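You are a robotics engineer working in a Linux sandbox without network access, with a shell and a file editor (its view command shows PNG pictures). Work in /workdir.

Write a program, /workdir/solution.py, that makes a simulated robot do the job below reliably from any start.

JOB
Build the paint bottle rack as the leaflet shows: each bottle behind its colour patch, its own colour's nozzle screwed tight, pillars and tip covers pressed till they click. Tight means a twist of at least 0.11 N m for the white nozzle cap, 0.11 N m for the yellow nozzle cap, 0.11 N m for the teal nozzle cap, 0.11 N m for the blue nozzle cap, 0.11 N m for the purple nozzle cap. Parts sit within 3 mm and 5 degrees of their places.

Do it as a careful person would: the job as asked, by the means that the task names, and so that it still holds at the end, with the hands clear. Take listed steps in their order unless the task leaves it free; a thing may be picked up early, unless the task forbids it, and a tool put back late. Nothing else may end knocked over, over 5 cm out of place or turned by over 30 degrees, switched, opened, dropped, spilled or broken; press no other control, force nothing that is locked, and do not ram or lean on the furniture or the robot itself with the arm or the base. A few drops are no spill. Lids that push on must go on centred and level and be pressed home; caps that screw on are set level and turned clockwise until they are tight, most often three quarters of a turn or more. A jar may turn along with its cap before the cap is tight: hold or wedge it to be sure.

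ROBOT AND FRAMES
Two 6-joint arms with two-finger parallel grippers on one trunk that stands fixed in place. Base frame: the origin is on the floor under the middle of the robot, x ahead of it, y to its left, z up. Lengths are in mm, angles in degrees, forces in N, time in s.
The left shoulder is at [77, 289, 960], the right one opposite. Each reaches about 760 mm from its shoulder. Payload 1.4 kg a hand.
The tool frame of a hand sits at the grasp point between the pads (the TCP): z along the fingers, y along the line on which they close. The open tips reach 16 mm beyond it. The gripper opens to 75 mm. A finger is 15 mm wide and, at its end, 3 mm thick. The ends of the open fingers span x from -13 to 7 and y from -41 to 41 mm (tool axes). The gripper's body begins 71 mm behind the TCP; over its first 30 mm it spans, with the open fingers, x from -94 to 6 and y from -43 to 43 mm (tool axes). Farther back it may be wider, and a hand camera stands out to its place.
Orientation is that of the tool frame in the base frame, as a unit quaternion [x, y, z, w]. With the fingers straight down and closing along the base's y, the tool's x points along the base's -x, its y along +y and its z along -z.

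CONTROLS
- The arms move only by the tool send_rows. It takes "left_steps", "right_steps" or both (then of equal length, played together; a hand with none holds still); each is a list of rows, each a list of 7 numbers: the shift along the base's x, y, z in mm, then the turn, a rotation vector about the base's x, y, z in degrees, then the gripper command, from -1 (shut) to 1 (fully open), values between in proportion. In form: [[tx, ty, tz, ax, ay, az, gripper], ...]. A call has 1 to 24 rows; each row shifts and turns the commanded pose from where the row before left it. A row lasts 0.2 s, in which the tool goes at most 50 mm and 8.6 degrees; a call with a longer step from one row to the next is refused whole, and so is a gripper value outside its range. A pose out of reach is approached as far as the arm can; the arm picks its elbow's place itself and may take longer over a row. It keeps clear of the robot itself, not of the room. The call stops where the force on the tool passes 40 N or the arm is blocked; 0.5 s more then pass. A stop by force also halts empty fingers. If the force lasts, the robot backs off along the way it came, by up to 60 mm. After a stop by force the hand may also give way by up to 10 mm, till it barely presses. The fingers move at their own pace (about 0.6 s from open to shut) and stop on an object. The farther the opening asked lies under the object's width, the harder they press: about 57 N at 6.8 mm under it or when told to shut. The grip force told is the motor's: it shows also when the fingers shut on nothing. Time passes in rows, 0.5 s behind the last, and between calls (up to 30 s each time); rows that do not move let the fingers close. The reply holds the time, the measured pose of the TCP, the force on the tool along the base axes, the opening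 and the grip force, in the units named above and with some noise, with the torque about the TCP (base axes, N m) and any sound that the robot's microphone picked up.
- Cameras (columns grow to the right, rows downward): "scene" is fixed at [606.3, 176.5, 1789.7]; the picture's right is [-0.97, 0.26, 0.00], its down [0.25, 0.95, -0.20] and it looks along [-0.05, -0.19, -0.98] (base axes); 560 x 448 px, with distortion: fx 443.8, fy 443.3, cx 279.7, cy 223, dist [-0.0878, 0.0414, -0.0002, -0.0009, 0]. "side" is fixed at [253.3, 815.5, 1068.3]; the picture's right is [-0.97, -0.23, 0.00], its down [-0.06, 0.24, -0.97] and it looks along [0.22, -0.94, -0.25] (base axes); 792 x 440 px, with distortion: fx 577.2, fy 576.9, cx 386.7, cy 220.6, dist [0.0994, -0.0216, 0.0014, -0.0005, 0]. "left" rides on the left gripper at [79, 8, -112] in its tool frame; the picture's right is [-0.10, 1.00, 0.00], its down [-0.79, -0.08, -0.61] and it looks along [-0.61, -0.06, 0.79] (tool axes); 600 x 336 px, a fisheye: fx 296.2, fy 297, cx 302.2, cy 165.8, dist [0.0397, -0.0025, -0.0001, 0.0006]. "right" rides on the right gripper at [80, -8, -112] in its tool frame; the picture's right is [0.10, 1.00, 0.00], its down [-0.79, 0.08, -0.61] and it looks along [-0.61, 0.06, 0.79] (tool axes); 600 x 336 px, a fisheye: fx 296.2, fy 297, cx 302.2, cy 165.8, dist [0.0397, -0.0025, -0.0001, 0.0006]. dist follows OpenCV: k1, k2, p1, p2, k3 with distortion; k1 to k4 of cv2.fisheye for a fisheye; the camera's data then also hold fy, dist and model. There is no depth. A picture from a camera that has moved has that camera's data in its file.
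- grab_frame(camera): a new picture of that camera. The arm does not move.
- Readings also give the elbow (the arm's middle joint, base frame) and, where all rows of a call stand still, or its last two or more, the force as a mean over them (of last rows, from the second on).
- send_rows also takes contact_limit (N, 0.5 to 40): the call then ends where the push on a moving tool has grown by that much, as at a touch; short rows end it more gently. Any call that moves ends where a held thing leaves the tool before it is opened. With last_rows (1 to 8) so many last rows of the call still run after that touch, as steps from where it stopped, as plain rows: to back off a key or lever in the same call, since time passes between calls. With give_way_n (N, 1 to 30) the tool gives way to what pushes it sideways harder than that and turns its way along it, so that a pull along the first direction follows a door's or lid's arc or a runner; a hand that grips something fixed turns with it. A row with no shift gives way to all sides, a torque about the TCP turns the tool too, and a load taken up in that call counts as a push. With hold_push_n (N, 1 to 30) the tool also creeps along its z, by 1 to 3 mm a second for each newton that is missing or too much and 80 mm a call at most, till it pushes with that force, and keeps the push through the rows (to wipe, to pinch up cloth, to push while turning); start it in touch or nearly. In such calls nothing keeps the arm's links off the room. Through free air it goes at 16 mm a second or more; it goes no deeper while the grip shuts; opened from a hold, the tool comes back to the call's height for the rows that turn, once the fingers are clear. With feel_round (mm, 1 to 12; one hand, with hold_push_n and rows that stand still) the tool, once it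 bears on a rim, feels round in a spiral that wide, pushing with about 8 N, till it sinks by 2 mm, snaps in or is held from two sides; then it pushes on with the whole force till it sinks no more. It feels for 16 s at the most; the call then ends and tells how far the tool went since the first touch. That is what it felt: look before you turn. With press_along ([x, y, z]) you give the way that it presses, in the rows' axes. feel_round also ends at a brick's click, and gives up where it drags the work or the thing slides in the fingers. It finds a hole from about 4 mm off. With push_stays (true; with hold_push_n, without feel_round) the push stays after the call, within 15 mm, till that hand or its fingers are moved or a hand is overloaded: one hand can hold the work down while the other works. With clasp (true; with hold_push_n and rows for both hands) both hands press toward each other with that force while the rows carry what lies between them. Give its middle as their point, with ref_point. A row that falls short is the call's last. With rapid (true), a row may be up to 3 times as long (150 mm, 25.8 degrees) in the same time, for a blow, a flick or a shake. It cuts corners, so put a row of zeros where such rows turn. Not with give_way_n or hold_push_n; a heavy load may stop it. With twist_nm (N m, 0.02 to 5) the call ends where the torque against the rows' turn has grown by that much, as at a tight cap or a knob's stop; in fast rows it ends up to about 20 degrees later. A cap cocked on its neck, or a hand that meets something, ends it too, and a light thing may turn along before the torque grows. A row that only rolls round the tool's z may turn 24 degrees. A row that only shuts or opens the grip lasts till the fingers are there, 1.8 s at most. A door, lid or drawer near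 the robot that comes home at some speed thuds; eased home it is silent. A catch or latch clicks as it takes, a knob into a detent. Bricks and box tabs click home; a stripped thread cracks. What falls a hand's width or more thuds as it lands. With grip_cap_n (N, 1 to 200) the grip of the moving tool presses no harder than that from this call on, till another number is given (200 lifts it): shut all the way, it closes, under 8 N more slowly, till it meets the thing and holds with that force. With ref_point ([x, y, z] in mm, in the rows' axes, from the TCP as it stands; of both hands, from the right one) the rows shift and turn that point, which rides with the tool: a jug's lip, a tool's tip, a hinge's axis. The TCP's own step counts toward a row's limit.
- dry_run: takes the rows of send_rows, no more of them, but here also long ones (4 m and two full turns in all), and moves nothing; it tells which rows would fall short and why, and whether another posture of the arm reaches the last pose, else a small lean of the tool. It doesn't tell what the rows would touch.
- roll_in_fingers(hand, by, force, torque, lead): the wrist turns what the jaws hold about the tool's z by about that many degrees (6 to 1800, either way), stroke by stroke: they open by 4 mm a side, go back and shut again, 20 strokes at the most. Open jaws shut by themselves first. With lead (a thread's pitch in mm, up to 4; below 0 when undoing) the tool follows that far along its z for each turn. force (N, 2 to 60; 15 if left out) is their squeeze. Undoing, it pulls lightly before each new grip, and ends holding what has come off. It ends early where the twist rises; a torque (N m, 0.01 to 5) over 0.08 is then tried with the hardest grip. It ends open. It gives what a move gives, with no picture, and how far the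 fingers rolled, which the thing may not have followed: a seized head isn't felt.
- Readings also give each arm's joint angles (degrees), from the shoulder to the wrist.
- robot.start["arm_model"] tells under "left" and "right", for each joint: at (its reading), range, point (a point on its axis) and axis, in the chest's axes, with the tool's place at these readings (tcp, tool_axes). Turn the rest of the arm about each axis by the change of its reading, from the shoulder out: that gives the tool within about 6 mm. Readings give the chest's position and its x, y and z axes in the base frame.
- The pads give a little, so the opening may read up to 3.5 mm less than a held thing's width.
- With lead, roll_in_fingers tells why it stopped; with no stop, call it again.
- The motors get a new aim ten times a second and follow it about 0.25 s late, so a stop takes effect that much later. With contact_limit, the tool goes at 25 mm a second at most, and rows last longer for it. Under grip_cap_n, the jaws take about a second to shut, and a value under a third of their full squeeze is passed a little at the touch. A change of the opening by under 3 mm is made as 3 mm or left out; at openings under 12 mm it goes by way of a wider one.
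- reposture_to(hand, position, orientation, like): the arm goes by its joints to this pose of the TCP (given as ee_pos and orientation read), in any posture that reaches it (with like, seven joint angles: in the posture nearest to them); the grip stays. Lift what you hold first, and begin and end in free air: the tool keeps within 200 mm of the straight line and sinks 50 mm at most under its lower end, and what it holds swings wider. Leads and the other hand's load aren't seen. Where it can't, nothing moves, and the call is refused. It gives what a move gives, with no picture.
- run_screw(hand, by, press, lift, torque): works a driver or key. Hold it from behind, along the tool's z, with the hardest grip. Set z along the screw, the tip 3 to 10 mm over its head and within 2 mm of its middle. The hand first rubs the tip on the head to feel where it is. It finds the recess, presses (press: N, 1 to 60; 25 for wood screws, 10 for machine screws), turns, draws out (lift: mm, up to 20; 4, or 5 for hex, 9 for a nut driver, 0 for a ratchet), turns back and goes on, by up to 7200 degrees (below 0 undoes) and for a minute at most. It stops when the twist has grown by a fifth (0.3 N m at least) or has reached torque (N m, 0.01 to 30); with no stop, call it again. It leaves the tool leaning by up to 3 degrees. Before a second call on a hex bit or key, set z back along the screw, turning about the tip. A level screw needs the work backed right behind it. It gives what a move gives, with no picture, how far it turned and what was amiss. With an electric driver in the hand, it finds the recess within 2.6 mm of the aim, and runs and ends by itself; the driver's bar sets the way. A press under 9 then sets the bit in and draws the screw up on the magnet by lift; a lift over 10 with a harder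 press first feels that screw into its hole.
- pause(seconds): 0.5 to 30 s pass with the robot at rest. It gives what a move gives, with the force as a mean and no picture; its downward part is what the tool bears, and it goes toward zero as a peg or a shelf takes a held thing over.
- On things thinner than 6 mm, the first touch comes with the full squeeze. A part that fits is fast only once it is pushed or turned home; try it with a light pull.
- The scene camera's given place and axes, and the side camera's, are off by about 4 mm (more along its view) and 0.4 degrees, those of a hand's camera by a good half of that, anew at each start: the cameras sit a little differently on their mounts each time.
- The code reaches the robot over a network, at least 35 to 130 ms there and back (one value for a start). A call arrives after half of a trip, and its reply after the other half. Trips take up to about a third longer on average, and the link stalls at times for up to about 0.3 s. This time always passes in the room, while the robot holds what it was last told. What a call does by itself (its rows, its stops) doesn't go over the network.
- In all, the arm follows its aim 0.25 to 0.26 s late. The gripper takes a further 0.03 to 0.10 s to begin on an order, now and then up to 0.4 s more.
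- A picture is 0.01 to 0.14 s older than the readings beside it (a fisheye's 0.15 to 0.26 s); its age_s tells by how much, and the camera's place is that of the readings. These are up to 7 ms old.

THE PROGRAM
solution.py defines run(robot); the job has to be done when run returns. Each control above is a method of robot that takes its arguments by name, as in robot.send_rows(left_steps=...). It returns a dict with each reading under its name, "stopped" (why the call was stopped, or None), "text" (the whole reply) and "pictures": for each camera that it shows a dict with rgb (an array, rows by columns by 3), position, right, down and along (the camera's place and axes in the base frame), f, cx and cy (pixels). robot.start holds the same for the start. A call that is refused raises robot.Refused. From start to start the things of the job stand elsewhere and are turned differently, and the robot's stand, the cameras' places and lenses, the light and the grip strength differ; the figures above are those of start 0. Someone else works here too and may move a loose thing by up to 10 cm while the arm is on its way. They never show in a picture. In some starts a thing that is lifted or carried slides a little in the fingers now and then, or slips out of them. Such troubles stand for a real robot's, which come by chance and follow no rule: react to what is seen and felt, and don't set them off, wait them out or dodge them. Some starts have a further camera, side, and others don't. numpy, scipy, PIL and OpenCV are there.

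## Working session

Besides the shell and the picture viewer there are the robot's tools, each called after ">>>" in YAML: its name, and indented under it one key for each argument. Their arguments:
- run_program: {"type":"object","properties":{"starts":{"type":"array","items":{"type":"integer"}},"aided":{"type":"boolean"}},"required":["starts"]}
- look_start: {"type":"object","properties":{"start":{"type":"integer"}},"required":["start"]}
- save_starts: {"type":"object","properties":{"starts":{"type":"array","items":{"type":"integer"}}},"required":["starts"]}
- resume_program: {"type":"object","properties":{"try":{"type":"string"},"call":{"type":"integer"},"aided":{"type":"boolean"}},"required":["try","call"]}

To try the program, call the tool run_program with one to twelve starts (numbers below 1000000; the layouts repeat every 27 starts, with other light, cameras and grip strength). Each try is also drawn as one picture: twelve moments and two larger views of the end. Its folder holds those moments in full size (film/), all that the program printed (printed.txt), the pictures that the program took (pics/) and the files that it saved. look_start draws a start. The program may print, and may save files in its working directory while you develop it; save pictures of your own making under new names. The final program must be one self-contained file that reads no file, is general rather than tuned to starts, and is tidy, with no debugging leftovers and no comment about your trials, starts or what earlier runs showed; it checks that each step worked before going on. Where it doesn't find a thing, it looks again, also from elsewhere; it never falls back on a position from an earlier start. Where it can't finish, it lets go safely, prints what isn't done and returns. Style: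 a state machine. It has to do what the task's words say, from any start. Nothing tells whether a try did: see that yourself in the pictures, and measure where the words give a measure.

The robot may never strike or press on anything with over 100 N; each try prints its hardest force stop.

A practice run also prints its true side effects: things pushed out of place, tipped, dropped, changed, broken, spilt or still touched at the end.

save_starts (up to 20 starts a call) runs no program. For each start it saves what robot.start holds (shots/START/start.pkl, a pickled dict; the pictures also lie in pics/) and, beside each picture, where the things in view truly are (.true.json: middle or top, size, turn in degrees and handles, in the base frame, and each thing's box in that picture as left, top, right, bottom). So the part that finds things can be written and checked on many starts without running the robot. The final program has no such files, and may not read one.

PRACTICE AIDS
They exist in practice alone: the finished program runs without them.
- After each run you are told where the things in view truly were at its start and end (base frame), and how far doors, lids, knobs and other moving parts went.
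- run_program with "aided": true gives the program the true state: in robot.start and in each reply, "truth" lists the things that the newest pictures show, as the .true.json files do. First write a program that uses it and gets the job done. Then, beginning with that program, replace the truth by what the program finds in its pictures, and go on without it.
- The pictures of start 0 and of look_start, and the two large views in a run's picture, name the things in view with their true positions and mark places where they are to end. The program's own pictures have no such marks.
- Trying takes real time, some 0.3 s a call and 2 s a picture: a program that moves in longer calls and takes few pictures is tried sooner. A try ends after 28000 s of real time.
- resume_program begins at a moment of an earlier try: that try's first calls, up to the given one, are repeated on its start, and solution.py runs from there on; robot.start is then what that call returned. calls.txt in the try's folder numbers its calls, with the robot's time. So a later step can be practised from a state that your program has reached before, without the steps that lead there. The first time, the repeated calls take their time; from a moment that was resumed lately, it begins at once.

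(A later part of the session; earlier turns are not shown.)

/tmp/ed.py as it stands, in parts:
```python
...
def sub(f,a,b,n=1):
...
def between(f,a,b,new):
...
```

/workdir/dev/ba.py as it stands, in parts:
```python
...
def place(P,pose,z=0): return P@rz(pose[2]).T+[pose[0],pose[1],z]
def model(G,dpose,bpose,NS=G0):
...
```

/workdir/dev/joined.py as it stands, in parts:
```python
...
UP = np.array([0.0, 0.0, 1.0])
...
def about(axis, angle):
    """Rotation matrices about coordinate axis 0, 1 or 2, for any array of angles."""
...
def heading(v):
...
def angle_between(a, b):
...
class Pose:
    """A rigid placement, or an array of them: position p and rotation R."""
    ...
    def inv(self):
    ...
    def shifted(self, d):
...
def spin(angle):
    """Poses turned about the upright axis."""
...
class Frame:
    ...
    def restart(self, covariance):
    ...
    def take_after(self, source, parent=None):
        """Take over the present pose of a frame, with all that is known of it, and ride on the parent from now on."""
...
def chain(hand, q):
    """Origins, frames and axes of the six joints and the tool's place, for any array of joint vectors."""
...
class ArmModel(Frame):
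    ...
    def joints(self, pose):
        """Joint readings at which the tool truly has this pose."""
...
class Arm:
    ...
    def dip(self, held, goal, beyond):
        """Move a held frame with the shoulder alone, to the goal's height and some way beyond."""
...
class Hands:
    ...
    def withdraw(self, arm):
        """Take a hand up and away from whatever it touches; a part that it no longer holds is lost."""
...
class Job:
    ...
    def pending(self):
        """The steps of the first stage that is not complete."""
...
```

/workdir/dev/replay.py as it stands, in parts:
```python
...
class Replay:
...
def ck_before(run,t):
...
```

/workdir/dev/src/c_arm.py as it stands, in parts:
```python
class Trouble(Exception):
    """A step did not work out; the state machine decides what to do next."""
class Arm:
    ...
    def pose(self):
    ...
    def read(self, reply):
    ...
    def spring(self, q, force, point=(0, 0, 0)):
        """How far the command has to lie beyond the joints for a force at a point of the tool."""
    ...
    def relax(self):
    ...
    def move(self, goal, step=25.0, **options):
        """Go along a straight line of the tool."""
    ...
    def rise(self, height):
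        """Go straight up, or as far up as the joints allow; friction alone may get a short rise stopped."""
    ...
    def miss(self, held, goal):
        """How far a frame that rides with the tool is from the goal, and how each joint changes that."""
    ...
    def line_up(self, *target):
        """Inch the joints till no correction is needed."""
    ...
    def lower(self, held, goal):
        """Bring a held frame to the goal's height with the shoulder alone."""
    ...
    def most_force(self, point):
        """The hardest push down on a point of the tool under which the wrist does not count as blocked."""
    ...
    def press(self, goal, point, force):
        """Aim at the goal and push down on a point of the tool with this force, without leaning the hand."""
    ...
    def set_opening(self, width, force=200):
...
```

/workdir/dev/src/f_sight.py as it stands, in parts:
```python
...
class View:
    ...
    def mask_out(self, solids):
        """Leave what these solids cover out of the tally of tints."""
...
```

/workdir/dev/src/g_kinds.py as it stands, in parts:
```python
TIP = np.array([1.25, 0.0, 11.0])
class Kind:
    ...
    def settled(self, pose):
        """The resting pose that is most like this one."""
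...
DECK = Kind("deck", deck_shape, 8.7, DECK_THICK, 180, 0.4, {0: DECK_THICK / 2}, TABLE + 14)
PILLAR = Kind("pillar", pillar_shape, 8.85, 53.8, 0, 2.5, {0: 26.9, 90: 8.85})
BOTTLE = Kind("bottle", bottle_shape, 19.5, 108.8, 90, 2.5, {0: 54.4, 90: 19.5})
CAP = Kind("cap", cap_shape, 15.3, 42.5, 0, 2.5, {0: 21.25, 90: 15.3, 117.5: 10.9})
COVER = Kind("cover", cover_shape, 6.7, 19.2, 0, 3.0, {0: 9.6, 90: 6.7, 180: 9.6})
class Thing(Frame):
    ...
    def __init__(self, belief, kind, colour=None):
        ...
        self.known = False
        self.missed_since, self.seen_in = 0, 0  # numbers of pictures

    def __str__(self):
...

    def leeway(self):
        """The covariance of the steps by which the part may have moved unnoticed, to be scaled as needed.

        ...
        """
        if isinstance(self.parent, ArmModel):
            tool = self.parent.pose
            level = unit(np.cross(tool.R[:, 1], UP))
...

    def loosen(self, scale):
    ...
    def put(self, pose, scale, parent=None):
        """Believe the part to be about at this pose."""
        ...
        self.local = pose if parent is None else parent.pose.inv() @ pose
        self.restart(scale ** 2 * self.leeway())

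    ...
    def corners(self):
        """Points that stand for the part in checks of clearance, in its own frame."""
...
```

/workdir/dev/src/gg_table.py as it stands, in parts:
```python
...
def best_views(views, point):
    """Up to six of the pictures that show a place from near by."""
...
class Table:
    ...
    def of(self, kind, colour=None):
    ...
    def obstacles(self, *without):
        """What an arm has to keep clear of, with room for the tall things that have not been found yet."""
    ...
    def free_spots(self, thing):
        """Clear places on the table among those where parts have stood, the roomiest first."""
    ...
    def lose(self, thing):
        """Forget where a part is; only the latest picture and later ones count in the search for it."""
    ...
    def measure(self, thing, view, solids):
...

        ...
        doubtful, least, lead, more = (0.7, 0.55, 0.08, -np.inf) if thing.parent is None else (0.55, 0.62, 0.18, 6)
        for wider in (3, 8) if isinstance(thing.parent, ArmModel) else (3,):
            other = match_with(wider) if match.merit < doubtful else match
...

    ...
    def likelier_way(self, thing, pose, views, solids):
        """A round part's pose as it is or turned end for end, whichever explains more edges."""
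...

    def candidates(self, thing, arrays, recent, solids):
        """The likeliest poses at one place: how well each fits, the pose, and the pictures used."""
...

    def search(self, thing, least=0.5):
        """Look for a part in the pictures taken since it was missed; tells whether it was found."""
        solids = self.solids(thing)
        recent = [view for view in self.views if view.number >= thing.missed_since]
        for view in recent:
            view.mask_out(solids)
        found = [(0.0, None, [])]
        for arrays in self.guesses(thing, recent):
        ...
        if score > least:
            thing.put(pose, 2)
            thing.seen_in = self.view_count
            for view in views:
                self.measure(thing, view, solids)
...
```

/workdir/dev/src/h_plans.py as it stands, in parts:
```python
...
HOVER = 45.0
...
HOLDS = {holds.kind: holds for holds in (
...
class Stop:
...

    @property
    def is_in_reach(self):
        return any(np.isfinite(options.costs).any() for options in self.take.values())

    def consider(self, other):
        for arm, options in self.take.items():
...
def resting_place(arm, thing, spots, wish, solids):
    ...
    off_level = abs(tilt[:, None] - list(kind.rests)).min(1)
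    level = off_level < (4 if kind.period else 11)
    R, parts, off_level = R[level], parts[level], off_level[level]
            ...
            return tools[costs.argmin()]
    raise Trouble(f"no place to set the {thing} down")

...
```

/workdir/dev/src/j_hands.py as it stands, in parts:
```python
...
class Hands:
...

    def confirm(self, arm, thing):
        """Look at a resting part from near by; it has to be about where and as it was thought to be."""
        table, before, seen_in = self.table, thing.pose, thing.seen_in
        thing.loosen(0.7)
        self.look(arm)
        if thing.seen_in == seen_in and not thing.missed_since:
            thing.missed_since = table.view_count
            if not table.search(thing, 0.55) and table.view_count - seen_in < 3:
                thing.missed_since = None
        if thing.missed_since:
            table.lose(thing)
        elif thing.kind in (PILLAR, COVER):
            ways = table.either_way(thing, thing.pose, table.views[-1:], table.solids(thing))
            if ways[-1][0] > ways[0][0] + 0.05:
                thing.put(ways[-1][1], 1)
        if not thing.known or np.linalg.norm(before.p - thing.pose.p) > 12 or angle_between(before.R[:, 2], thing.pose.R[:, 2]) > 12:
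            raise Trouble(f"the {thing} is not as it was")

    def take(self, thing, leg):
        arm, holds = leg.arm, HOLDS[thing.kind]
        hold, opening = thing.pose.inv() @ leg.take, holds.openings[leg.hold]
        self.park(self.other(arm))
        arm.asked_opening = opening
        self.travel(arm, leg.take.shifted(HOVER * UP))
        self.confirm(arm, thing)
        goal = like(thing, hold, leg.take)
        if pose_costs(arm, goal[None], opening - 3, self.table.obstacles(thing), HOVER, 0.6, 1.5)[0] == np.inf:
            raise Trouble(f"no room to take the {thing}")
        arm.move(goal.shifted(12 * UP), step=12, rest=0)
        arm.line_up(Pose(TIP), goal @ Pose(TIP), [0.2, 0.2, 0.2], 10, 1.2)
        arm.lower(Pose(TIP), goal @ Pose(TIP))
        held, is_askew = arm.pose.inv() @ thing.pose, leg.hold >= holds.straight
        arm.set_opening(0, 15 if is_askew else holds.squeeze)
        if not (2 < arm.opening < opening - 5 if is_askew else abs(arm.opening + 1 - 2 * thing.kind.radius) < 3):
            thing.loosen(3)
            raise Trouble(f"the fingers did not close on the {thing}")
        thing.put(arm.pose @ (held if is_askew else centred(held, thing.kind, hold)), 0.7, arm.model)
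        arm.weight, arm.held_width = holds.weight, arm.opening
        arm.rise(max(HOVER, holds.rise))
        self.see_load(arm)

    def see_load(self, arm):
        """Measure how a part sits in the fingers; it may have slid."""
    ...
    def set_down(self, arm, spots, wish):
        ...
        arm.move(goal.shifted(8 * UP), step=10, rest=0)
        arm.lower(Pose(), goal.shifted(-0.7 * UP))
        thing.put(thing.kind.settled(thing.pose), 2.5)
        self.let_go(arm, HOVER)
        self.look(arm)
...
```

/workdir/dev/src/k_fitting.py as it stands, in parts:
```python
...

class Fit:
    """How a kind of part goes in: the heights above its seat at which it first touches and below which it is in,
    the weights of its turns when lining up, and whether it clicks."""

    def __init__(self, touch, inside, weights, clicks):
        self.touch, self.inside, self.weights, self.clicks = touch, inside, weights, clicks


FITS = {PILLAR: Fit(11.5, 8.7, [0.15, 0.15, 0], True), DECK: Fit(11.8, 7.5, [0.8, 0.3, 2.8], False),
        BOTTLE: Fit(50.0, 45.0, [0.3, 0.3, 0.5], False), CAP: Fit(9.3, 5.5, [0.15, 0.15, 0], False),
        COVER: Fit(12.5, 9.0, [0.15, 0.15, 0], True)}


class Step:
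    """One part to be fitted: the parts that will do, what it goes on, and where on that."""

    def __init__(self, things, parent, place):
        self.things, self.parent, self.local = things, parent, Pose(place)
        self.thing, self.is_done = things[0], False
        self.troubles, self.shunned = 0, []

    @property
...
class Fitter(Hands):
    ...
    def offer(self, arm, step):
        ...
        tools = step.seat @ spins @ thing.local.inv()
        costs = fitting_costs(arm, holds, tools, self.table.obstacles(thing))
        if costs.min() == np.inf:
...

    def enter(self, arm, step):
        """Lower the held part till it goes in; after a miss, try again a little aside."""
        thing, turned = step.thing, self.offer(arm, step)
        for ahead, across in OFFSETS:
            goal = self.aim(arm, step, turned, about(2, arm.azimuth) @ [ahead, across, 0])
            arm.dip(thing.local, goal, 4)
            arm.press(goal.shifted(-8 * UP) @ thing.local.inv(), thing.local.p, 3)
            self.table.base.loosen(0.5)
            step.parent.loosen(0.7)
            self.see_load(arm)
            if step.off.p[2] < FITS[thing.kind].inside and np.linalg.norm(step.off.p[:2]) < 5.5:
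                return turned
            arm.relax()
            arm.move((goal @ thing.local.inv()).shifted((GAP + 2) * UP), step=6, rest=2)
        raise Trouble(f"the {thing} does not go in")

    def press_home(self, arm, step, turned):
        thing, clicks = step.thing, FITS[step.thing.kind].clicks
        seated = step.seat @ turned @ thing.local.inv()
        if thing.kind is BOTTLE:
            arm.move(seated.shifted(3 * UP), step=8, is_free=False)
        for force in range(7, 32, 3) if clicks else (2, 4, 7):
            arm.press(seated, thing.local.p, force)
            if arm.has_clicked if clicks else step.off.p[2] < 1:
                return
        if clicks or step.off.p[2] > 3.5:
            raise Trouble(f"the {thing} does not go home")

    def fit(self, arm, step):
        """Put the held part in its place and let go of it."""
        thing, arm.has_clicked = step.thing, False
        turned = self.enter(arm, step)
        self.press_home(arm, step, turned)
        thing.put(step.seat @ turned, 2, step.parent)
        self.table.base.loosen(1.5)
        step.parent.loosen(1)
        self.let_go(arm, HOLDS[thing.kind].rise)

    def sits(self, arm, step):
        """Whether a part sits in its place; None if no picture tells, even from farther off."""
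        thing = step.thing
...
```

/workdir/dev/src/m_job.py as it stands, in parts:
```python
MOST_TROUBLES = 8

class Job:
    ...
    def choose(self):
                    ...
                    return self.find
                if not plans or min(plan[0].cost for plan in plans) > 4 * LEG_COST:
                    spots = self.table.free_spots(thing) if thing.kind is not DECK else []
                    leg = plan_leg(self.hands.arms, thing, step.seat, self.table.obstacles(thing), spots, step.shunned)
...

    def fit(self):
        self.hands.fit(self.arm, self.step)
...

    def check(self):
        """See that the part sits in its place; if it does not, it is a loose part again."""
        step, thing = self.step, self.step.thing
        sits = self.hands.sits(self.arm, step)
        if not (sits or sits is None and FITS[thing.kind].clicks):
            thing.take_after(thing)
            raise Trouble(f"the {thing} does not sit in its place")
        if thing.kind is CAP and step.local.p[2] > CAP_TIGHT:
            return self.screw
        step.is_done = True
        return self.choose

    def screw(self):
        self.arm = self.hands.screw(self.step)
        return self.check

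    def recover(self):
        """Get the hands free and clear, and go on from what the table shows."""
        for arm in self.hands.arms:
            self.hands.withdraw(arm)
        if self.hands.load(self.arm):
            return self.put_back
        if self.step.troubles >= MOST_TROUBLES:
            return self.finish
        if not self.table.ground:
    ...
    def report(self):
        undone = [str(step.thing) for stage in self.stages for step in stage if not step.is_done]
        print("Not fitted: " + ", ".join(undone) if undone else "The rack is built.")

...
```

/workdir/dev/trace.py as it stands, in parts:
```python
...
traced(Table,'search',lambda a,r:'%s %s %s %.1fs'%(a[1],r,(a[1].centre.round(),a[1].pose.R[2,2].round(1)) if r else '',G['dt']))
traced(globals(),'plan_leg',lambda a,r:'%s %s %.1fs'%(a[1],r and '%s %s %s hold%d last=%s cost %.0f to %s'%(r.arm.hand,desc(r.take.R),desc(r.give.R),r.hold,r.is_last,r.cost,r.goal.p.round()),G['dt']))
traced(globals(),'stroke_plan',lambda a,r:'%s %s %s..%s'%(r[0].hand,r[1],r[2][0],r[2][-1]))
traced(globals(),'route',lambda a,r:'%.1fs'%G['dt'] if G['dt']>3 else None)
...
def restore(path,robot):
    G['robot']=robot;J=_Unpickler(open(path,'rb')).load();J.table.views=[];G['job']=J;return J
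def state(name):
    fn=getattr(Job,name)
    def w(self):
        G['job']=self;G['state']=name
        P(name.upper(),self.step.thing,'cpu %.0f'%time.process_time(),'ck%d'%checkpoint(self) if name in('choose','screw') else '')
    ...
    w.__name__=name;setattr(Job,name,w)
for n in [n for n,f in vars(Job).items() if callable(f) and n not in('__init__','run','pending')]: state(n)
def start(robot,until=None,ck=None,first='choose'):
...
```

```bash
cd /workdir; grep -n "no place to set" runs/031_start36/log.txt | head -2; n=$(grep -n "no place to set" runs/031_start36/log.txt | head -1 | cut -d: -f1); sed -n "$((n-45)),$((n+3))p" runs/031_start36/log.txt | sed 's/  */ /g' | cut -c1-170; cat dev/replay.py; cat dev/ed.py
```

```text
1365:put_back: no place to set the purple cover down
1369:put_back: no place to set the purple cover down
 2781 #372 seen 2 pcov:24/25 [-0.1 0.1 -0. ] 0.0s
 2781 FIT purple cover cpu 342 
 2786 #373 seen 3 pcap:? L39/61 pcov:24/25 [ 0.2 -0.1 -0. ] 0.1s
 2786 see_load off [ 2.1 4.8 36.5]
 2792 line_up [-0.8 0.2 -6.8 -0.3 -0. -0.4]
 2792 #374 seen 5 pcap:L61/85 [0. 1.2 0.8] bcap:L25/35 tcap:L37/45 pcov:25/25 [ 0.1 -0.1 -0. ] 0.1s
 2792 see_load off [ 2.2 -1.2 18.3]
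 2802 line_up [ -2.2 1.7 -11. -0.6 -1.5 1. ]
 2802 #375 seen 5 pcap:L51/74 [-0.6 -0.2 0.8] bcap:L20/29 pcov:23/25 [ 0.1 -0.1 -0. ] bcov:L26/41 0.1s
 2802 see_load off [ 2.7 -1.5 22.7]
 2804 line_up [-0.7 0.6 -6.7 -0.8 -1.8 1.1]
 2804 #376 seen 5 pcap:L57/84 [-1.2 0.3 -0.6] bcap:L22/31 pcov:24/25 [ 0.1 -0.1 -0. ] bcov:L27/40 0.1s
 2804 see_load off [ 2.1 -1.1 19.9]
 2807 line_up [-0.5 0. -3.7 -1.2 -2.4 1.1]
 2807 #377 seen 5 pcap:L61/85 [0.1 0.2 0.7] bcap:L25/37 pcov:25/25 [ 0.1 -0.1 -0. ] 0.1s
 2807 see_load off [ 0.5 -0.3 15.7]
 2808 line_up [-0.4 0.1 -4.4 -1.2 -2.5 1.1]
 2808 #378 seen 5 pcap:L58/85 [-0.1 0.2 0.2] bcap:L22/36 pcov:25/25 [ 0.1 -0.1 -0. ] 0.1s
 2808 see_load off [ 0.6 -0.4 16.7]
 2811 press 3 [ 5.5 -3.2 12. ] F[ 5.6 -3.6 6.3]
 2811 #379 seen 5 pcap:L55/75 [ 2.8 -1.7 2.6] bcap:L25/41 pcov:21/21 [ 0.1 -0.1 -0. ] bcov:L25/41 0.1s
 2811 see_load off [ 2.5 -1.6 9.4]
 2814 #380 seen 4 pcap:L59/79 [-1.8 0.2 -0.8] pcov:25/25 [ 0.1 -0. -0. ] 0.1s
 2814 see_load off [ 1.8 1.3 14.8]
 2824 line_up [ 0.5 0.3 -4. -0.6 -1.6 -0.2]
 2824 #381 seen 5 pcap:L58/85 [-0.8 0.3 -0.4] bcap:L24/38 pcov:24/25 [ 0.1 -0.1 -0. ] bcov:L29/41 0.1s
 2824 see_load off [ 1. -1.1 16.7]
 2827 press 3 [ 5.3 -3.7 11. ] F[ 4.8 -3.4 5.5]
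 2827 #382 seen 5 pcap:L55/74 [ 2.6 -1.7 2.3] bcap:L25/42 pcov:19/20 [ 0.1 -0.1 -0. ] bcov:L25/42 0.1s
 2827 see_load off [ 2.3 -1.7 8.8]
 2828 press 7 [0.1 0.6 8.8] F[-6. 4.4 8.3]
 2830 press 10 [-0.6 1.3 8.1] F[-2. 1.8 12.1]
 2832 press 13 [-0.6 2.3 7.7] F[-2.4 1.1 15.5]
 2833 press 16 [0.1 1.5 7.7] F[-3. 2.6 16.3]
 2835 press 19 [-1.3 2.9 5.1] F[-1.3 0.1 21.5]
 2836 press 22 [-113.3 75.6 -155.2] F[ 0.2 -1.7 4. ]
 2838 press 25 [-116.4 77.7 -154.9] F[ 2.3 -0.7 5.9]
 2840 press 28 [-119.3 80. -154.8] F[ 7.5 -5.4 8.2]
 2841 press 31 [-120. 80.5 -155.5] F[ 4.2 -3.5 12.1]
 2841 TROUBLE at press_home:93 < fit:99 < fit:93
fit: the purple cover does not go home
 2841 RECOVER purple cover cpu 344 
 2844 PUT_BACK purple cover cpu 344 
 2849 #383 seen 7 bas:28/28 [0.2 0.7 0.5] pil:L43/47 pcap:? L28/59 pcov:L9/15 [-0.2 -0. 8. ] 0.2s
 2849 TROUBLE at resting_place:243 < set_down:191 < put_back:89
put_back: no place to set the purple cover down
 2849 RECOVER purple cover cpu 344 
 2851 PUT_BACK purple cover cpu 344 
 2851 TROUBLE at resting_place:243 < set_down:188 < put_back:89
# replays a recorded run against the sources given by SRC, from a checkpoint
import sys,os,glob,pickle
sys.path.insert(0,'/workdir/dev');from rec import records
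exec(open('/workdir/dev/trace.py').read())
class Done(BaseException): pass
class Refused(Exception): pass
class Replay:
    def __init__(s,run,n=0,until=1e9):
        s.d='/workdir/runs/'+run;s.R=records(s.d);s.n=n;s.Refused=Refused;s.until=until
        F=sorted(glob.glob(s.d+'/pics/*.png'),key=lambda f:int(f.split('/')[-1].split('_')[0]));F=iter([f for f in F if not f.split('/')[-1].startswith('000_')])
        s.files={i:next(F) for i,r in enumerate(s.R) if r[0]=='grab_frame'};s.start=s.R[0][2]
        s.i=[i for i,r in enumerate(s.R) if not isinstance(r[2],str)][n]
    def reply(s,i):
        name,k,r=s.R[i]
        if name=='grab_frame': r=dict(r,pictures={k['camera']:dict(r['pictures'][k['camera']],rgb=cv2.imread(s.files[i])[...,::-1])})
        return r
    def __getattr__(s,name):
        def call(**k):
            s.i+=1
            if s.i>=len(s.R) or G['t']>s.until: raise Done
            if s.R[s.i][0]!=name: print('DIVERGED',s.i,name,s.R[s.i][0]);raise Done
            if isinstance(s.R[s.i][2],str): raise Refused(s.R[s.i][2])
            s.n+=1;return s.reply(s.i)
        return call
def ck_before(run,t):
    best=None
    for l in open('/workdir/runs/%s/log.txt'%run):
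        w=l.split()
        if w and w[-1].startswith('ck') and w[-1][2:].isdigit() and float(w[0])<=t: best=int(w[-1][2:]),w[1].lower()
    return best
def play(run,t0,t1):
    global draw,checkpoint
    draw=lambda *a:0;checkpoint=lambda J:0
    c=ck_before(run,t0);r=Replay(run,c[0] if c else 0,t1);G['robot']=r;G['t']=0
    J=restore(r.d+'/ck%04d.pkl'%c[0],r) if c else Job(r)
    try: J.run(getattr(J,c[1]) if c else J.survey)
    except Done: pass
    return J
import re
def sub(f,a,b,n=1):
    p='/workdir/dev/src/'+f;s=open(p).read()
    assert s.count(a)>=1,(f,a);assert n==0 or s.count(a)==n,(f,a,s.count(a))
    open(p,'w').write(s.replace(a,b))
def between(f,a,b,new):
    p='/workdir/dev/src/'+f;s=open(p).read();i=s.index(a);j=s.index(b,i+1) if b else len(s)
    open(p,'w').write(s[:i]+new+s[j:])
```

```bash
cd /workdir; cat > /tmp/e1.py <<'EOF'
exec(open('/workdir/dev/ed.py').read())
# kinds
sub('g_kinds.py','''        self.missed_since, self.seen_in = 0, 0  # numbers of pictures
''','''        self.missed_since, self.rests_since, self.seen_in = 0, 0, 0  # numbers of pictures
''')
sub('g_kinds.py','''    def leeway(self):''','''    @property
    def is_held(self):
        return isinstance(self.parent, ArmModel)

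    def leeway(self):''')
sub('g_kinds.py','''        if isinstance(self.parent, ArmModel):
            tool''','''        if self.is_held:
            tool''')
sub('g_kinds.py','''        self.restart(scale ** 2 * self.leeway())''','''        self.restart(scale ** 2 * self.leeway() + self.is_held * np.diag([0.5] * 3 + [0.1] * 3))''')
# table
sub('gg_table.py','(3, 8) if isinstance(thing.parent, ArmModel) else (3,)','(3, 8) if thing.is_held else (3,)')
sub('gg_table.py','''    def candidates(self''','''    def check_way(self, thing):
        """Turn a loose part end for end if the pictures since it came to rest say so."""
        solids = self.solids(thing)
        views = best_views(self.views_since(thing.rests_since, solids), thing.centre)[-4:]
        way = self.likelier_way(thing, thing.pose, views, solids)
        if way is not thing.pose:
            thing.put(way, 1)

    def views_since(self, number, solids):
        recent = [view for view in self.views if view.number >= number]
        for view in recent:
            view.mask_out(solids)
        return recent

    def candidates(self''')
sub('gg_table.py','''        recent = [view for view in self.views if view.number >= thing.missed_since]
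        for view in recent:
            view.mask_out(solids)
        found = [(0.0, None, [])]''','''        recent, found = self.views_since(thing.missed_since, solids), [(0.0, None, [])]''')
sub('gg_table.py','''            thing.put(pose, 2)
            thing.seen_in = self.view_count
''','''            thing.rests_since, thing.seen_in = thing.missed_since, self.view_count
            thing.put(pose, 2)
''')
# plans
between('h_plans.py','''    level = off_level <''','''    raise Trouble(f"no place to set''','''    level = off_level < (4 if kind.period else max(11, off_level.min() + 3))
    R, parts, off_level = R[level], parts[level], off_level[level]
    lowest = parts(thing.corners())[..., 2].min(1)
    for spare, spot in itertools.product((0, 4, 8), itertools.islice(spots, 8 * level.any())):
        tools = Pose(np.c_[spot - parts(kind.middle[None])[:, 0, :2], kind.level + spare - lowest], R)
        costs = pose_costs(arm, tools, arm.opening + HOLDS[kind].slack / 2, solids, 30)
        costs += (off_level / 5) ** 2 + (np.degrees(Rotation.from_matrix(R @ wish.R.T).magnitude()) / 6) ** 1.5
        if np.isfinite(costs).any():
            return tools[costs.argmin()]
''')
# hands
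between('j_hands.py','    def confirm(self','    def see_load(self','''    def confirm(self, arm, thing):
        """Look at a loose part from near by; tells whether it is about where and as it was thought to be."""
        table, before, seen_in = self.table, thing.pose, thing.seen_in
        thing.loosen(0.7)
        self.look(arm)
        if thing.seen_in == seen_in and not thing.missed_since:
            thing.missed_since = table.view_count
            if not table.search(thing, 0.55) and table.view_count - seen_in < 3:
                thing.missed_since = None
        if thing.missed_since:
            table.lose(thing)
        elif thing.kind in (PILLAR, COVER):
            table.check_way(thing)
        return thing.known and np.linalg.norm(before.p - thing.pose.p) < 12 and angle_between(before.R[:, 2], thing.pose.R[:, 2]) < 12

    def approach(self, leg):
        self.park(self.other(leg.arm))
        leg.arm.asked_opening = HOLDS[leg.thing.kind].openings[leg.hold]
        self.travel(leg.arm, leg.take.shifted(HOVER * UP))

    def grasp(self, leg):
        """Lower the open fingers round a part and close them on it."""
        thing, arm, holds = leg.thing, leg.arm, HOLDS[leg.thing.kind]
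        goal, opening = like(thing, holds.tools[leg.hold], leg.take), holds.openings[leg.hold]
        if pose_costs(arm, goal[None], opening - 3, self.table.obstacles(thing), HOVER, 0.6, 1.5)[0] == np.inf:
            raise Trouble(f"no room to take the {thing}")
        tips = Pose(TIP), goal @ Pose(TIP)
        arm.move(goal.shifted(12 * UP), step=12, rest=0)
        arm.line_up(*tips, [0.2, 0.2, 0.2], 10, 1.2)
        arm.lower(*tips)
        if np.linalg.norm(arm.miss(*tips)[0][:3]) > 3.5:
            arm.line_up(*tips, [0.2, 0.2, 0.2], 0, 1.5)
        if np.linalg.norm(arm.miss(*tips)[0][:3]) > 6:
            raise Trouble(f"the fingers do not get to the {thing}")
        held, is_askew = arm.pose.inv() @ thing.pose, leg.hold >= holds.straight
        arm.set_opening(0, 15 if is_askew else holds.squeeze)
        is_square = abs(arm.opening + 1 - 2 * thing.kind.radius) < (1.5 if is_askew else 3)
        if not (is_square or is_askew and 2 < arm.opening < opening - 5):
            thing.loosen(3)
            raise Trouble(f"the fingers did not close on the {thing}")
        thing.put(arm.pose @ (centred(held, thing.kind, thing.pose.inv() @ goal) if is_square else held), 1, arm.model)
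        arm.held_width = arm.opening

    def lift(self, arm):
        holds = HOLDS[self.load(arm).kind]
        arm.weight = holds.weight
        arm.rise(max(HOVER, holds.rise))
        self.see_load(arm)

''')
sub('j_hands.py','''        arm.lower(Pose(), goal.shifted(-0.7 * UP))
        thing.put(thing.kind.settled(thing.pose), 2.5)
''','''        arm.line_up(thing.local, goal @ thing.local, [0.3, 0.3, 0.1], 7, 2.0)
        arm.lower(Pose(), goal.shifted(-0.7 * UP))
        thing.put(thing.kind.settled(thing.pose), 2.5)
        thing.rests_since = table.view_count + 1
''')
# fitting
between('k_fitting.py','class Fit:','class Step:','''class Fit:
    """How a kind of part goes in.

    The heights above its seat are those at which it first touches, below which it has caught its place and is worth
    a firmer push, and below which it is in. The play is how far it may then seem to stand aside; the weights are those
    of its turns when lining up.
    """

    def __init__(self, heights, play, weights, clicks):
        (self.touch, self.caught, self.inside), self.play, self.weights, self.clicks = heights, play, weights, clicks


FITS = {PILLAR: Fit((11.5, 10.8, 8.7), 5.5, [0.15, 0.15, 0], True), DECK: Fit((11.8, 10.5, 7.5), 5.5, [0.8, 0.3, 2.8], False),
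        BOTTLE: Fit((50.0, 48.5, 45.0), 12, [0.3, 0.3, 0.5], False), CAP: Fit((9.3, 7.5, 5.5), 7, [0.15, 0.15, 0], False),
        COVER: Fit((12.5, 0.0, 4.5), 5.5, [0.15, 0.15, 0], True)}


''')
sub('k_fitting.py','''        self.thing, self.is_done = things[0], False
        self.troubles, self.shunned = 0, []
''','''        self.thing, self.is_done, self.is_loose = things[0], False, False
        self.troubles, self.presses, self.shunned = 0, 0, []
''')
sub('k_fitting.py','fitting_costs(arm, holds, tools, self.table.obstacles(thing))','fitting_costs(arm, holds, tools, self.table.obstacles(thing), 3, 2)')
between('k_fitting.py','    def enter(self','    def sits(self','''    def enter(self, arm, step):
        """Lower the held part till it goes in; after a miss, try again a little aside."""
        thing, fit, turned = step.thing, FITS[step.thing.kind], self.offer(arm, step)
        for offset in OFFSETS:
            goal = self.aim(arm, step, turned, about(2, arm.azimuth)[:, :2] @ offset * (fit.play / 5.5) ** 0.5)
            arm.dip(thing.local, goal, 4)
            for force in (3, 8):
                arm.press(goal.shifted(-8 * UP) @ thing.local.inv(), thing.local.p, force)
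                self.table.base.loosen(0.5)
                step.parent.loosen(0.7)
                self.see_load(arm)
                aside, height = np.linalg.norm(step.off.p[:2]), step.off.p[2]
                if arm.has_clicked or height < fit.inside and aside < fit.play:
                    return turned
                if height > fit.caught or aside > fit.play:
                    break
            arm.relax()
            arm.rise(goal.p[2] + GAP + 2 - thing.pose.p[2])
        raise Trouble(f"the {thing} does not go in")

    def push(self, arm, step, turned):
        """Push the held part harder and harder, till it clicks or is down, the wrist is at its limit, or the hand strays."""
        thing, clicks = step.thing, FITS[step.thing.kind].clicks
        seated, most = step.seat @ turned @ thing.local.inv(), min(arm.most_force(thing.local.p), 31)
        if thing.kind is BOTTLE:
            arm.move(seated.shifted(3 * UP), step=8, is_free=False)
        for force in np.r_[7:most - 1:3, most] if clicks else (2, 4, 7):
            if not arm.has_clicked:
                arm.press(seated, thing.local.p, force)
            if np.linalg.norm(step.off.p[:2]) > 15 or step.off.p[2] < (-15 if clicks else 1):
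                break

    def press_home(self, arm, step, turned):
        """Push a part that is in its place down, and let go of it whatever comes of that."""
        with contextlib.suppress(Trouble):
            self.push(arm, step, turned)
        step.is_loose = FITS[step.thing.kind].clicks and not arm.has_clicked
        step.thing.put(step.seat @ turned, 2, step.parent)
        self.table.base.loosen(1.5)
        step.parent.loosen(1)
        self.let_go(arm, HOLDS[step.thing.kind].rise)

    def fit(self, arm, step):
        arm.has_clicked = False
        self.press_home(arm, step, self.enter(arm, step))

    def press_again(self, step):
        """Take a part that has not clicked with a steeper hand, which can push harder."""
        leg = plan_press(self.arms, step.thing, self.table.obstacles(step.thing))
        self.approach(leg)
        self.look(leg.arm)
        self.grasp(leg)
        leg.arm.has_clicked = False
        self.press_home(leg.arm, step, spin(heading(step.off.R[:, 0])))
        return leg.arm

''')
# job
sub('m_job.py','MOST_TROUBLES = 8','MOST_TROUBLES = 12')
between('m_job.py','''                    spots = self.table.free_spots''','''    def fit(self):''','''                    leg = self.plan(step, thing)
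                    plans += [(leg, step, thing)] if leg else []
        if not plans:
            return self.make_room
        self.leg, self.step, self.step.thing = min(plans, key=lambda plan: plan[0].cost)
        return self.take

    def plan(self, step, thing, *without):
        spots = self.table.free_spots(thing) if thing.kind is not DECK else []
        return plan_leg(self.hands.arms, thing, step.seat, self.table.obstacles(thing, *without), spots, step.shunned)

    def make_room(self):
        """With no way to fit a part, look at it again from near by; after that, move a loose part that is in the way."""
        step, thing, table = self.step, self.step.thing, self.table

        def distance(point):
            return min(np.linalg.norm(point[:2] - place[:2]) for place in (thing.centre, step.seat.p))

        near = [other for kind in (BOTTLE, PILLAR, CAP, COVER) for other in table.of(kind)
                if other is not thing and other.known and other.parent is None and distance(other.centre) < 150]
        if step.troubles % 2:
            for other in sorted(near, key=lambda other: (self.plan(step, thing, other) is None, distance(other.centre))):
                spots = (spot for spot in table.free_spots(other) if distance(spot) > 120)
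                self.leg = plan_move(self.hands.arms, other, table.obstacles(other), spots)
                if self.leg and step.troubles < MOST_TROUBLES:
                    step.troubles += 2
                    return self.take
        thing.missed_since = table.view_count + 1
        raise Trouble(f"no way to fit the {thing}")

    def find(self):
        self.hands.find(self.step.thing)
        return self.choose

    def take(self):
        leg, self.arm = self.leg, self.leg.arm
        self.step.shunned.append(leg.take)
        self.hands.approach(leg)
        if not self.hands.confirm(leg.arm, leg.thing):
            self.step.shunned.pop()
            raise Trouble(f"the {leg.thing} is not as it was")
        self.hands.grasp(leg)
        self.hands.lift(leg.arm)
        return self.fit if leg.stop.is_seat else self.set_down

    def set_down(self):
        thing = self.leg.thing
        spots = itertools.chain([self.leg.stop.pose(thing.kind.middle)[:2]], self.table.free_spots(thing))
        self.hands.set_down(self.arm, spots, self.leg.give)
        self.step.shunned.pop()
        return self.choose

    def put_back(self):
        """Put a part down that could not be fitted or placed as planned."""
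        thing = self.hands.load(self.arm)
        if thing.kind is DECK:
            self.hands.set_down(self.arm, [self.table.deck_rest[0].pose.p[:2]], self.leg.take)
        else:
            self.hands.set_down(self.arm, self.table.free_spots(thing), self.arm.pose)
        return self.choose

''')
between('m_job.py','''    def check(self):''','''    def screw(self):''','''    def check(self):
        """See that the part sits in its place; if it does not, it is a loose part again."""
        step, thing, fit = self.step, self.step.thing, FITS[self.step.thing.kind]
        sits = self.hands.sits(self.arm, step)
        is_in = sits is not False or not thing.missed_since and np.linalg.norm(step.off.p[:2]) < 3
        if step.is_loose and is_in and step.presses < 2:
            return self.press_again
        if not (sits or sits is None and fit.clicks):
            thing.take_after(thing)
            step.presses = 0
            raise Trouble(f"the {thing} does not sit in its place")
        if thing.kind is CAP and step.local.p[2] > CAP_TIGHT:
            return self.screw
        step.is_done = True
        return self.choose

    def press_again(self):
        self.step.presses += 1
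        self.arm = self.hands.press_again(self.step)
        return self.check

''')
sub('m_job.py','''            if not plans or min''','''            if not plans or min''')
sub('m_job.py','''        undone = [str(step.thing) for stage in self.stages for step in stage if not step.is_done]
        print("Not fitted: " + ", ".join(undone) if undone else "The rack is built.")''','''        steps = list(itertools.chain(*self.stages))
        faults = [f"the {step.thing} is not fitted" for step in steps if not step.is_done]
        faults += [f"the {step.thing} was pressed but not heard to click" for step in steps if step.is_done and step.is_loose]
        print("Not done: " + "; ".join(faults) if faults else "The rack is built.")''')
# trace
p='/workdir/dev/trace.py';s=open(p).read()
s=s.replace('r.is_last,r.cost,r.goal.p.round()','r.stop.is_seat,r.cost,r.stop.pose.p.round()').replace("not in('__init__','run','pending')","not in('__init__','run','pending','plan')")
s=s.replace("traced(globals(),'stroke_plan'","traced(globals(),'plan_move',lambda a,r:'%s %s'%(a[1],r and (r.arm.hand,desc(r.take.R),r.stop.pose.p.round())))\ntraced(globals(),'plan_press',lambda a,r:'%s %s %.1f'%(r.arm.hand,desc(r.take.R),r.cost))\ntraced(Table,'likelier_way',lambda a,r:'FLIP %s'%a[1] if r is not a[2] else None)\ntraced(globals(),'stroke_plan'")
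s=s.replace("J.table.views=[];G['job']=J;return J","J.table.views=[];G['job']=J\n    for t in J.table.things: t.__dict__.setdefault('rests_since',0)\n    for a in J.hands.arms: a.__dict__.setdefault('turned_since_anchor',0.0)\n    for s in sum(J.stages,[]): s.__dict__.setdefault('is_loose',False);s.__dict__.setdefault('presses',0)\n    return J")
open(p,'w').write(s)
EOF
python /tmp/e1.py && python dev/build.py
```

```text
unused local J in motion
unused local poses in drive
unused local shoulder_only in dip
unused local opening in finger_points
unused local thick in finger_points
unused local x in finger_points
unused local elbow in link_balls
unused local opening in hand_hulls
unused local side in hand_hulls
unused local spots in likeness
unused local poses in likeness
unused local shape in crispness
unused local poses in crispness
unused local reach in edges_at
unused local pose in solids
unused local kind in of
unused local colour in of
unused local without in solids
unused local hull in free_spots
unused local offsets in guesses
unused local x in guesses
unused local y in guesses
unused local number in views_since
unused local inward in stations
unused local solids in __init__
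unused local tips in __init__
unused local arms in stops_at
unused local spot in stops_at
unused local roomy in stops_at
unused local bottles in __init__
unused local caps in __init__
unused local covers in __init__
unused local kind in genexpr
unused: ['nudged', 'toward']
foreign attrs: ['Refused', 'grab_frame', 'pause', 'reposture_to', 'send_rows', 'start']
2332 lines, longest 145
```

```bash
cd /workdir; cat > /tmp/e2.py <<'EOF'
exec(open('/workdir/dev/ed.py').read())
sub('m_job.py','''        thing.missed_since = table.view_count + 1
        raise''','''        thing.missed_since = table.view_count + 1
        self.hands.find(thing)
        raise''')
sub('m_job.py','''            self.hands.withdraw(arm)
        if self.hands.load(self.arm):
            return self.put_back
''','''            self.hands.withdraw(arm)
            if self.hands.load(arm):
                self.arm = arm
                return self.put_back
''')
sub('k_fitting.py','''            if not arm.has_clicked:
                arm.press(seated, thing.local.p, force)
            if np.linalg.norm(step.off.p[:2]) > 15 or step.off.p[2] < (-15 if clicks else 1):
                break
''','''            if arm.has_clicked or np.linalg.norm(step.off.p[:2]) > 15 or step.off.p[2] < (-15 if clicks else 1):
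                break
            arm.press(seated, thing.local.p, force)
''')
sub('k_fitting.py','''        """Push a part that is in its place down, and let go of it whatever comes of that."""
        with contextlib.suppress(Trouble):
            self.push(arm, step, turned)
''','''        """Push a part that has entered its place down and let go of it; only one that sticks high up is drawn out again."""
        with contextlib.suppress(Trouble):
            self.push(arm, step, turned)
        if step.off.p[2] > 12 and not arm.has_clicked:
            raise Trouble(f"the {step.thing} does not go home")
''')
EOF
python /tmp/e2.py; for s in runs/031_*; do echo $s; grep -n "no way\|Not fitted\|built" $s/log.txt | head -3; grep -B1 "no way" $s/log.txt | grep TROUBLE | head -1; done
```

```text
runs/031_start27
1293:The rack is built.
runs/031_start31
291:Not fitted: deck, white bottle, yellow bottle, teal bottle, blue bottle, purple bottle, white cap, yellow cap, teal cap, blue cap, purple cap, white cover, yellow cover, teal cover, blue cover, purple cover
runs/031_start33
1080:choose: no way to fit the yellow cover
1090:choose: no way to fit the yellow cover
1100:choose: no way to fit the yellow cover
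 2279 TROUBLE at choose:62
runs/031_start36
1400:Not fitted: teal cover, purple cover
runs/031_start39
162:choose: no way to fit the pillar
193:choose: no way to fit the pillar
276:Not fitted: pillar, deck, white bottle, yellow bottle, teal bottle, blue bottle, purple bottle, white cap, yellow cap, teal cap, blue cap, purple cap, white cover, yellow cover, teal cover, blue cover, purple cover
  341 TROUBLE at choose:62
runs/031_start41
746:Not fitted: pillar, pillar, pillar, pillar, deck, white bottle, yellow bottle, teal bottle, blue bottle, purple bottle, white cap, yellow cap, teal cap, blue cap, purple cap, white cover, yellow cover, teal cover, blue cover, purple cover
runs/031_start50
146:choose: no way to fit the pillar
159:choose: no way to fit the pillar
172:choose: no way to fit the pillar
  289 TROUBLE at choose:62
runs/031_start53
1311:Not fitted: white cover, teal cover, blue cover, purple cover
```

```bash
cd /workdir; cat > dev/j5.py <<'EOF'
exec(open('/workdir/dev/replay.py').read())
def plans(run,t):
    c=ck_before(run,t);J=restore('/workdir/runs/%s/ck%04d.pkl'%(run,c[0]),Replay(run,c[0]))
    print('==',run,c)
    for step in J.pending():
        for th in step.things:
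            if th.parent is None and th.known: print(th.centre,th.pose.R[:,2],end=' ');J.plan(step,th)
    return J
if __name__=='__main__':
    for a in sys.argv[1:]: plans(a.split(':')[0],float(a.split(':')[1]))
EOF
grep -n "CHOOSE\|TROUBLE\|^[a-z_]*:" runs/031_start31/log.txt | tail -12 | cut -c1-120; OMP_NUM_THREADS=1 python dev/j5.py 031_start33:2279 031_start39:341 031_start50:289 031_start31:520 2>&1 | cut -c1-170
```

```text
237:  495 CHOOSE deck cpu 92 ck357
245:  523 TROUBLE at take:166 < take:73
246:take: the fingers did not close on the deck
250:  527 CHOOSE deck cpu 93 ck382
258:  553 TROUBLE at take:166 < take:73
259:take: the fingers did not close on the deck
263:  558 CHOOSE deck cpu 94 ck407
271:  586 TROUBLE at take:166 < take:73
272:take: the fingers did not close on the deck
276:  591 CHOOSE deck cpu 95 ck432
284:  620 TROUBLE at take:166 < take:73
285:take: the fingers did not close on the deck
== 031_start33 (1636, 'choose')
[ 797.3 -381.7  729.6] [-0. -0.  1.]     0    plan_leg yellow cover None 0.0s
== 031_start39 (223, 'choose')
[375.1 118.8 728.9] [ 1.  0. -0.]     0    plan_leg pillar right 20/29 -70/29 hold174 last=False cost 46 to [ 515. -318.  729.] 9.6s
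== 031_start50 (212, 'choose')
[439.3 356.9 728.9] [ 0.  1. -0.]     0    plan_leg pillar left 69/9 70/10 hold180 last=False cost 48 to [455. 333. 729.] 6.9s
== 031_start31 (357, 'choose')
[286.  -27.8 738. ] [ 0. -0.  1.]     0    plan_leg deck right 3/0 0/0 hold0 last=True cost 22 to [486. -32. 784.] 0.2s
```

```bash
cd /workdir; grep -n "yellow cover" runs/031_start33/log.txt | head -14 | sed 's/  */ /g' | cut -c1-150; grep -n "CHOOSE deck" runs/031_start*/log.txt | head -20
```

```text
44: 99 search yellow cover True (array([ 546., -234., 727.]), np.float64(0.0)) 0.6s
973: 2119 plan_leg yellow cover None 0.0s
1012: 2173 plan_leg yellow cover None 0.0s
1040: 2222 plan_leg yellow cover None 0.0s
1078: 2279 plan_leg yellow cover None 0.0s
1080:choose: no way to fit the yellow cover
1081: 2279 RECOVER yellow cover cpu 224 
1082: 2279 CHOOSE yellow cover cpu 224 ck1623
1084: 2279 FIND yellow cover cpu 224 
1085: 2279 search yellow cover True (array([ 797., -382., 730.]), np.float64(1.0)) 0.2s
1086: 2279 CHOOSE yellow cover cpu 224 ck1624
1088: 2279 plan_leg yellow cover None 0.0s
1090:choose: no way to fit the yellow cover
1091: 2279 RECOVER yellow cover cpu 225 
runs/031_start27/log.txt:326:  626 CHOOSE deck cpu 85 ck511
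runs/031_start31/log.txt:198:  404 CHOOSE deck cpu 90 ck281
runs/031_start31/log.txt:211:  434 CHOOSE deck cpu 91 ck307
runs/031_start31/log.txt:224:  464 CHOOSE deck cpu 92 ck332
runs/031_start31/log.txt:237:  495 CHOOSE deck cpu 92 ck357
runs/031_start31/log.txt:250:  527 CHOOSE deck cpu 93 ck382
runs/031_start31/log.txt:263:  558 CHOOSE deck cpu 94 ck407
runs/031_start31/log.txt:276:  591 CHOOSE deck cpu 95 ck432
runs/031_start33/log.txt:219:  459 CHOOSE deck cpu 96 ck312
runs/031_start36/log.txt:284:  631 CHOOSE deck cpu 160 ck370
runs/031_start53/log.txt:366:  803 CHOOSE deck cpu 275 ck480
```

```bash
cd /workdir; OMP_NUM_THREADS=1 python dev/j5.py 031_start33:2225 2>&1 | cut -c1-170; cat > /tmp/p1.py <<'EOF'
exec(open('/workdir/dev/replay.py').read())
for run in ('031_start27','031_start33','031_start36','031_start53'):
    f=sorted(glob.glob('/workdir/runs/%s/ck*.pkl'%run))
    for name in (f[len(f)//4],f[-1]):
        J=restore(name,Replay(run,0))
        for st in sum(J.stages[:2]+J.stages[5:],[]):
            if st.is_done and (st.thing.kind is COVER or not J.stages[2][0].is_done):
                try:
                    leg=plan_press(J.hands.arms,st.thing,J.table.obstacles(st.thing));arm=leg.arm
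                    q=arm.model.joints(leg.take);print('    ',st.thing,21/abs(arm.spring(q,UP,TIP)[3]))
                except Trouble as e: print(st.thing,e)
EOF
OMP_NUM_THREADS=1 python /tmp/p1.py 2>&1 | paste - - | cut -c1-150
```

```text
== 031_start33 (1579, 'choose')
[ 546.1 -233.1  726.7] [-0.9  0.4 -0. ]     0    plan_leg yellow cover right 81/29 45/30 hold248 last=False cost 41 to [430. -83. 727.] 11.2s
[ 322.6 -293.6  726.7] [-0.  1.  0.]     0    plan_leg purple cover right 91/-29 24/60 hold80 last=True cost 16 to [ 537. -145.  868.] 0.4s
    0    plan_press left -20/28 5.5	     white cover 35.13720283751339
    0    plan_press left -24/29 5.7	     yellow cover 34.34321443320555
    0    plan_press left -24/37 9.9	     teal cover 26.812602711390593
    0    plan_press right 26/37 10.0	     blue cover 31.509951673921574
    0    plan_press right 22/29 6.0	     purple cover 43.43714826268815
    0    plan_press left -28/23 5.8	     white cover 70.38393997720213
    0    plan_press right 30/27 5.7	     teal cover 49.86362566351298
    0    plan_press right 29/19 4.9	     blue cover 88.44979512870458
    0    plan_press right 23/20 2.5	     purple cover 84.27786090183744
    0    plan_press left 19/22 3.1	     pillar 74.04360559306191
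    0    plan_press right 9/29 5.8	     pillar 37.66118618308404
    0    plan_press right 9/22 2.7	     pillar 56.73455054449069
    0    plan_press left -14/28 5.6	     white cover 44.068926838377884
    0    plan_press left -19/29 5.7	     yellow cover 43.120060160505695
    0    plan_press left -21/36 11.4	     blue cover 32.38279427145113
    0    plan_press left -5/15 0.8	     pillar 177.3635274512905
    0    plan_press right 24/14 0.9	     pillar 71.94556469497594
    0    plan_press right 4/7 0.8	     pillar 189.12211320521754
    0    plan_press left -13/22 2.5	     yellow cover 66.97529323370557
```

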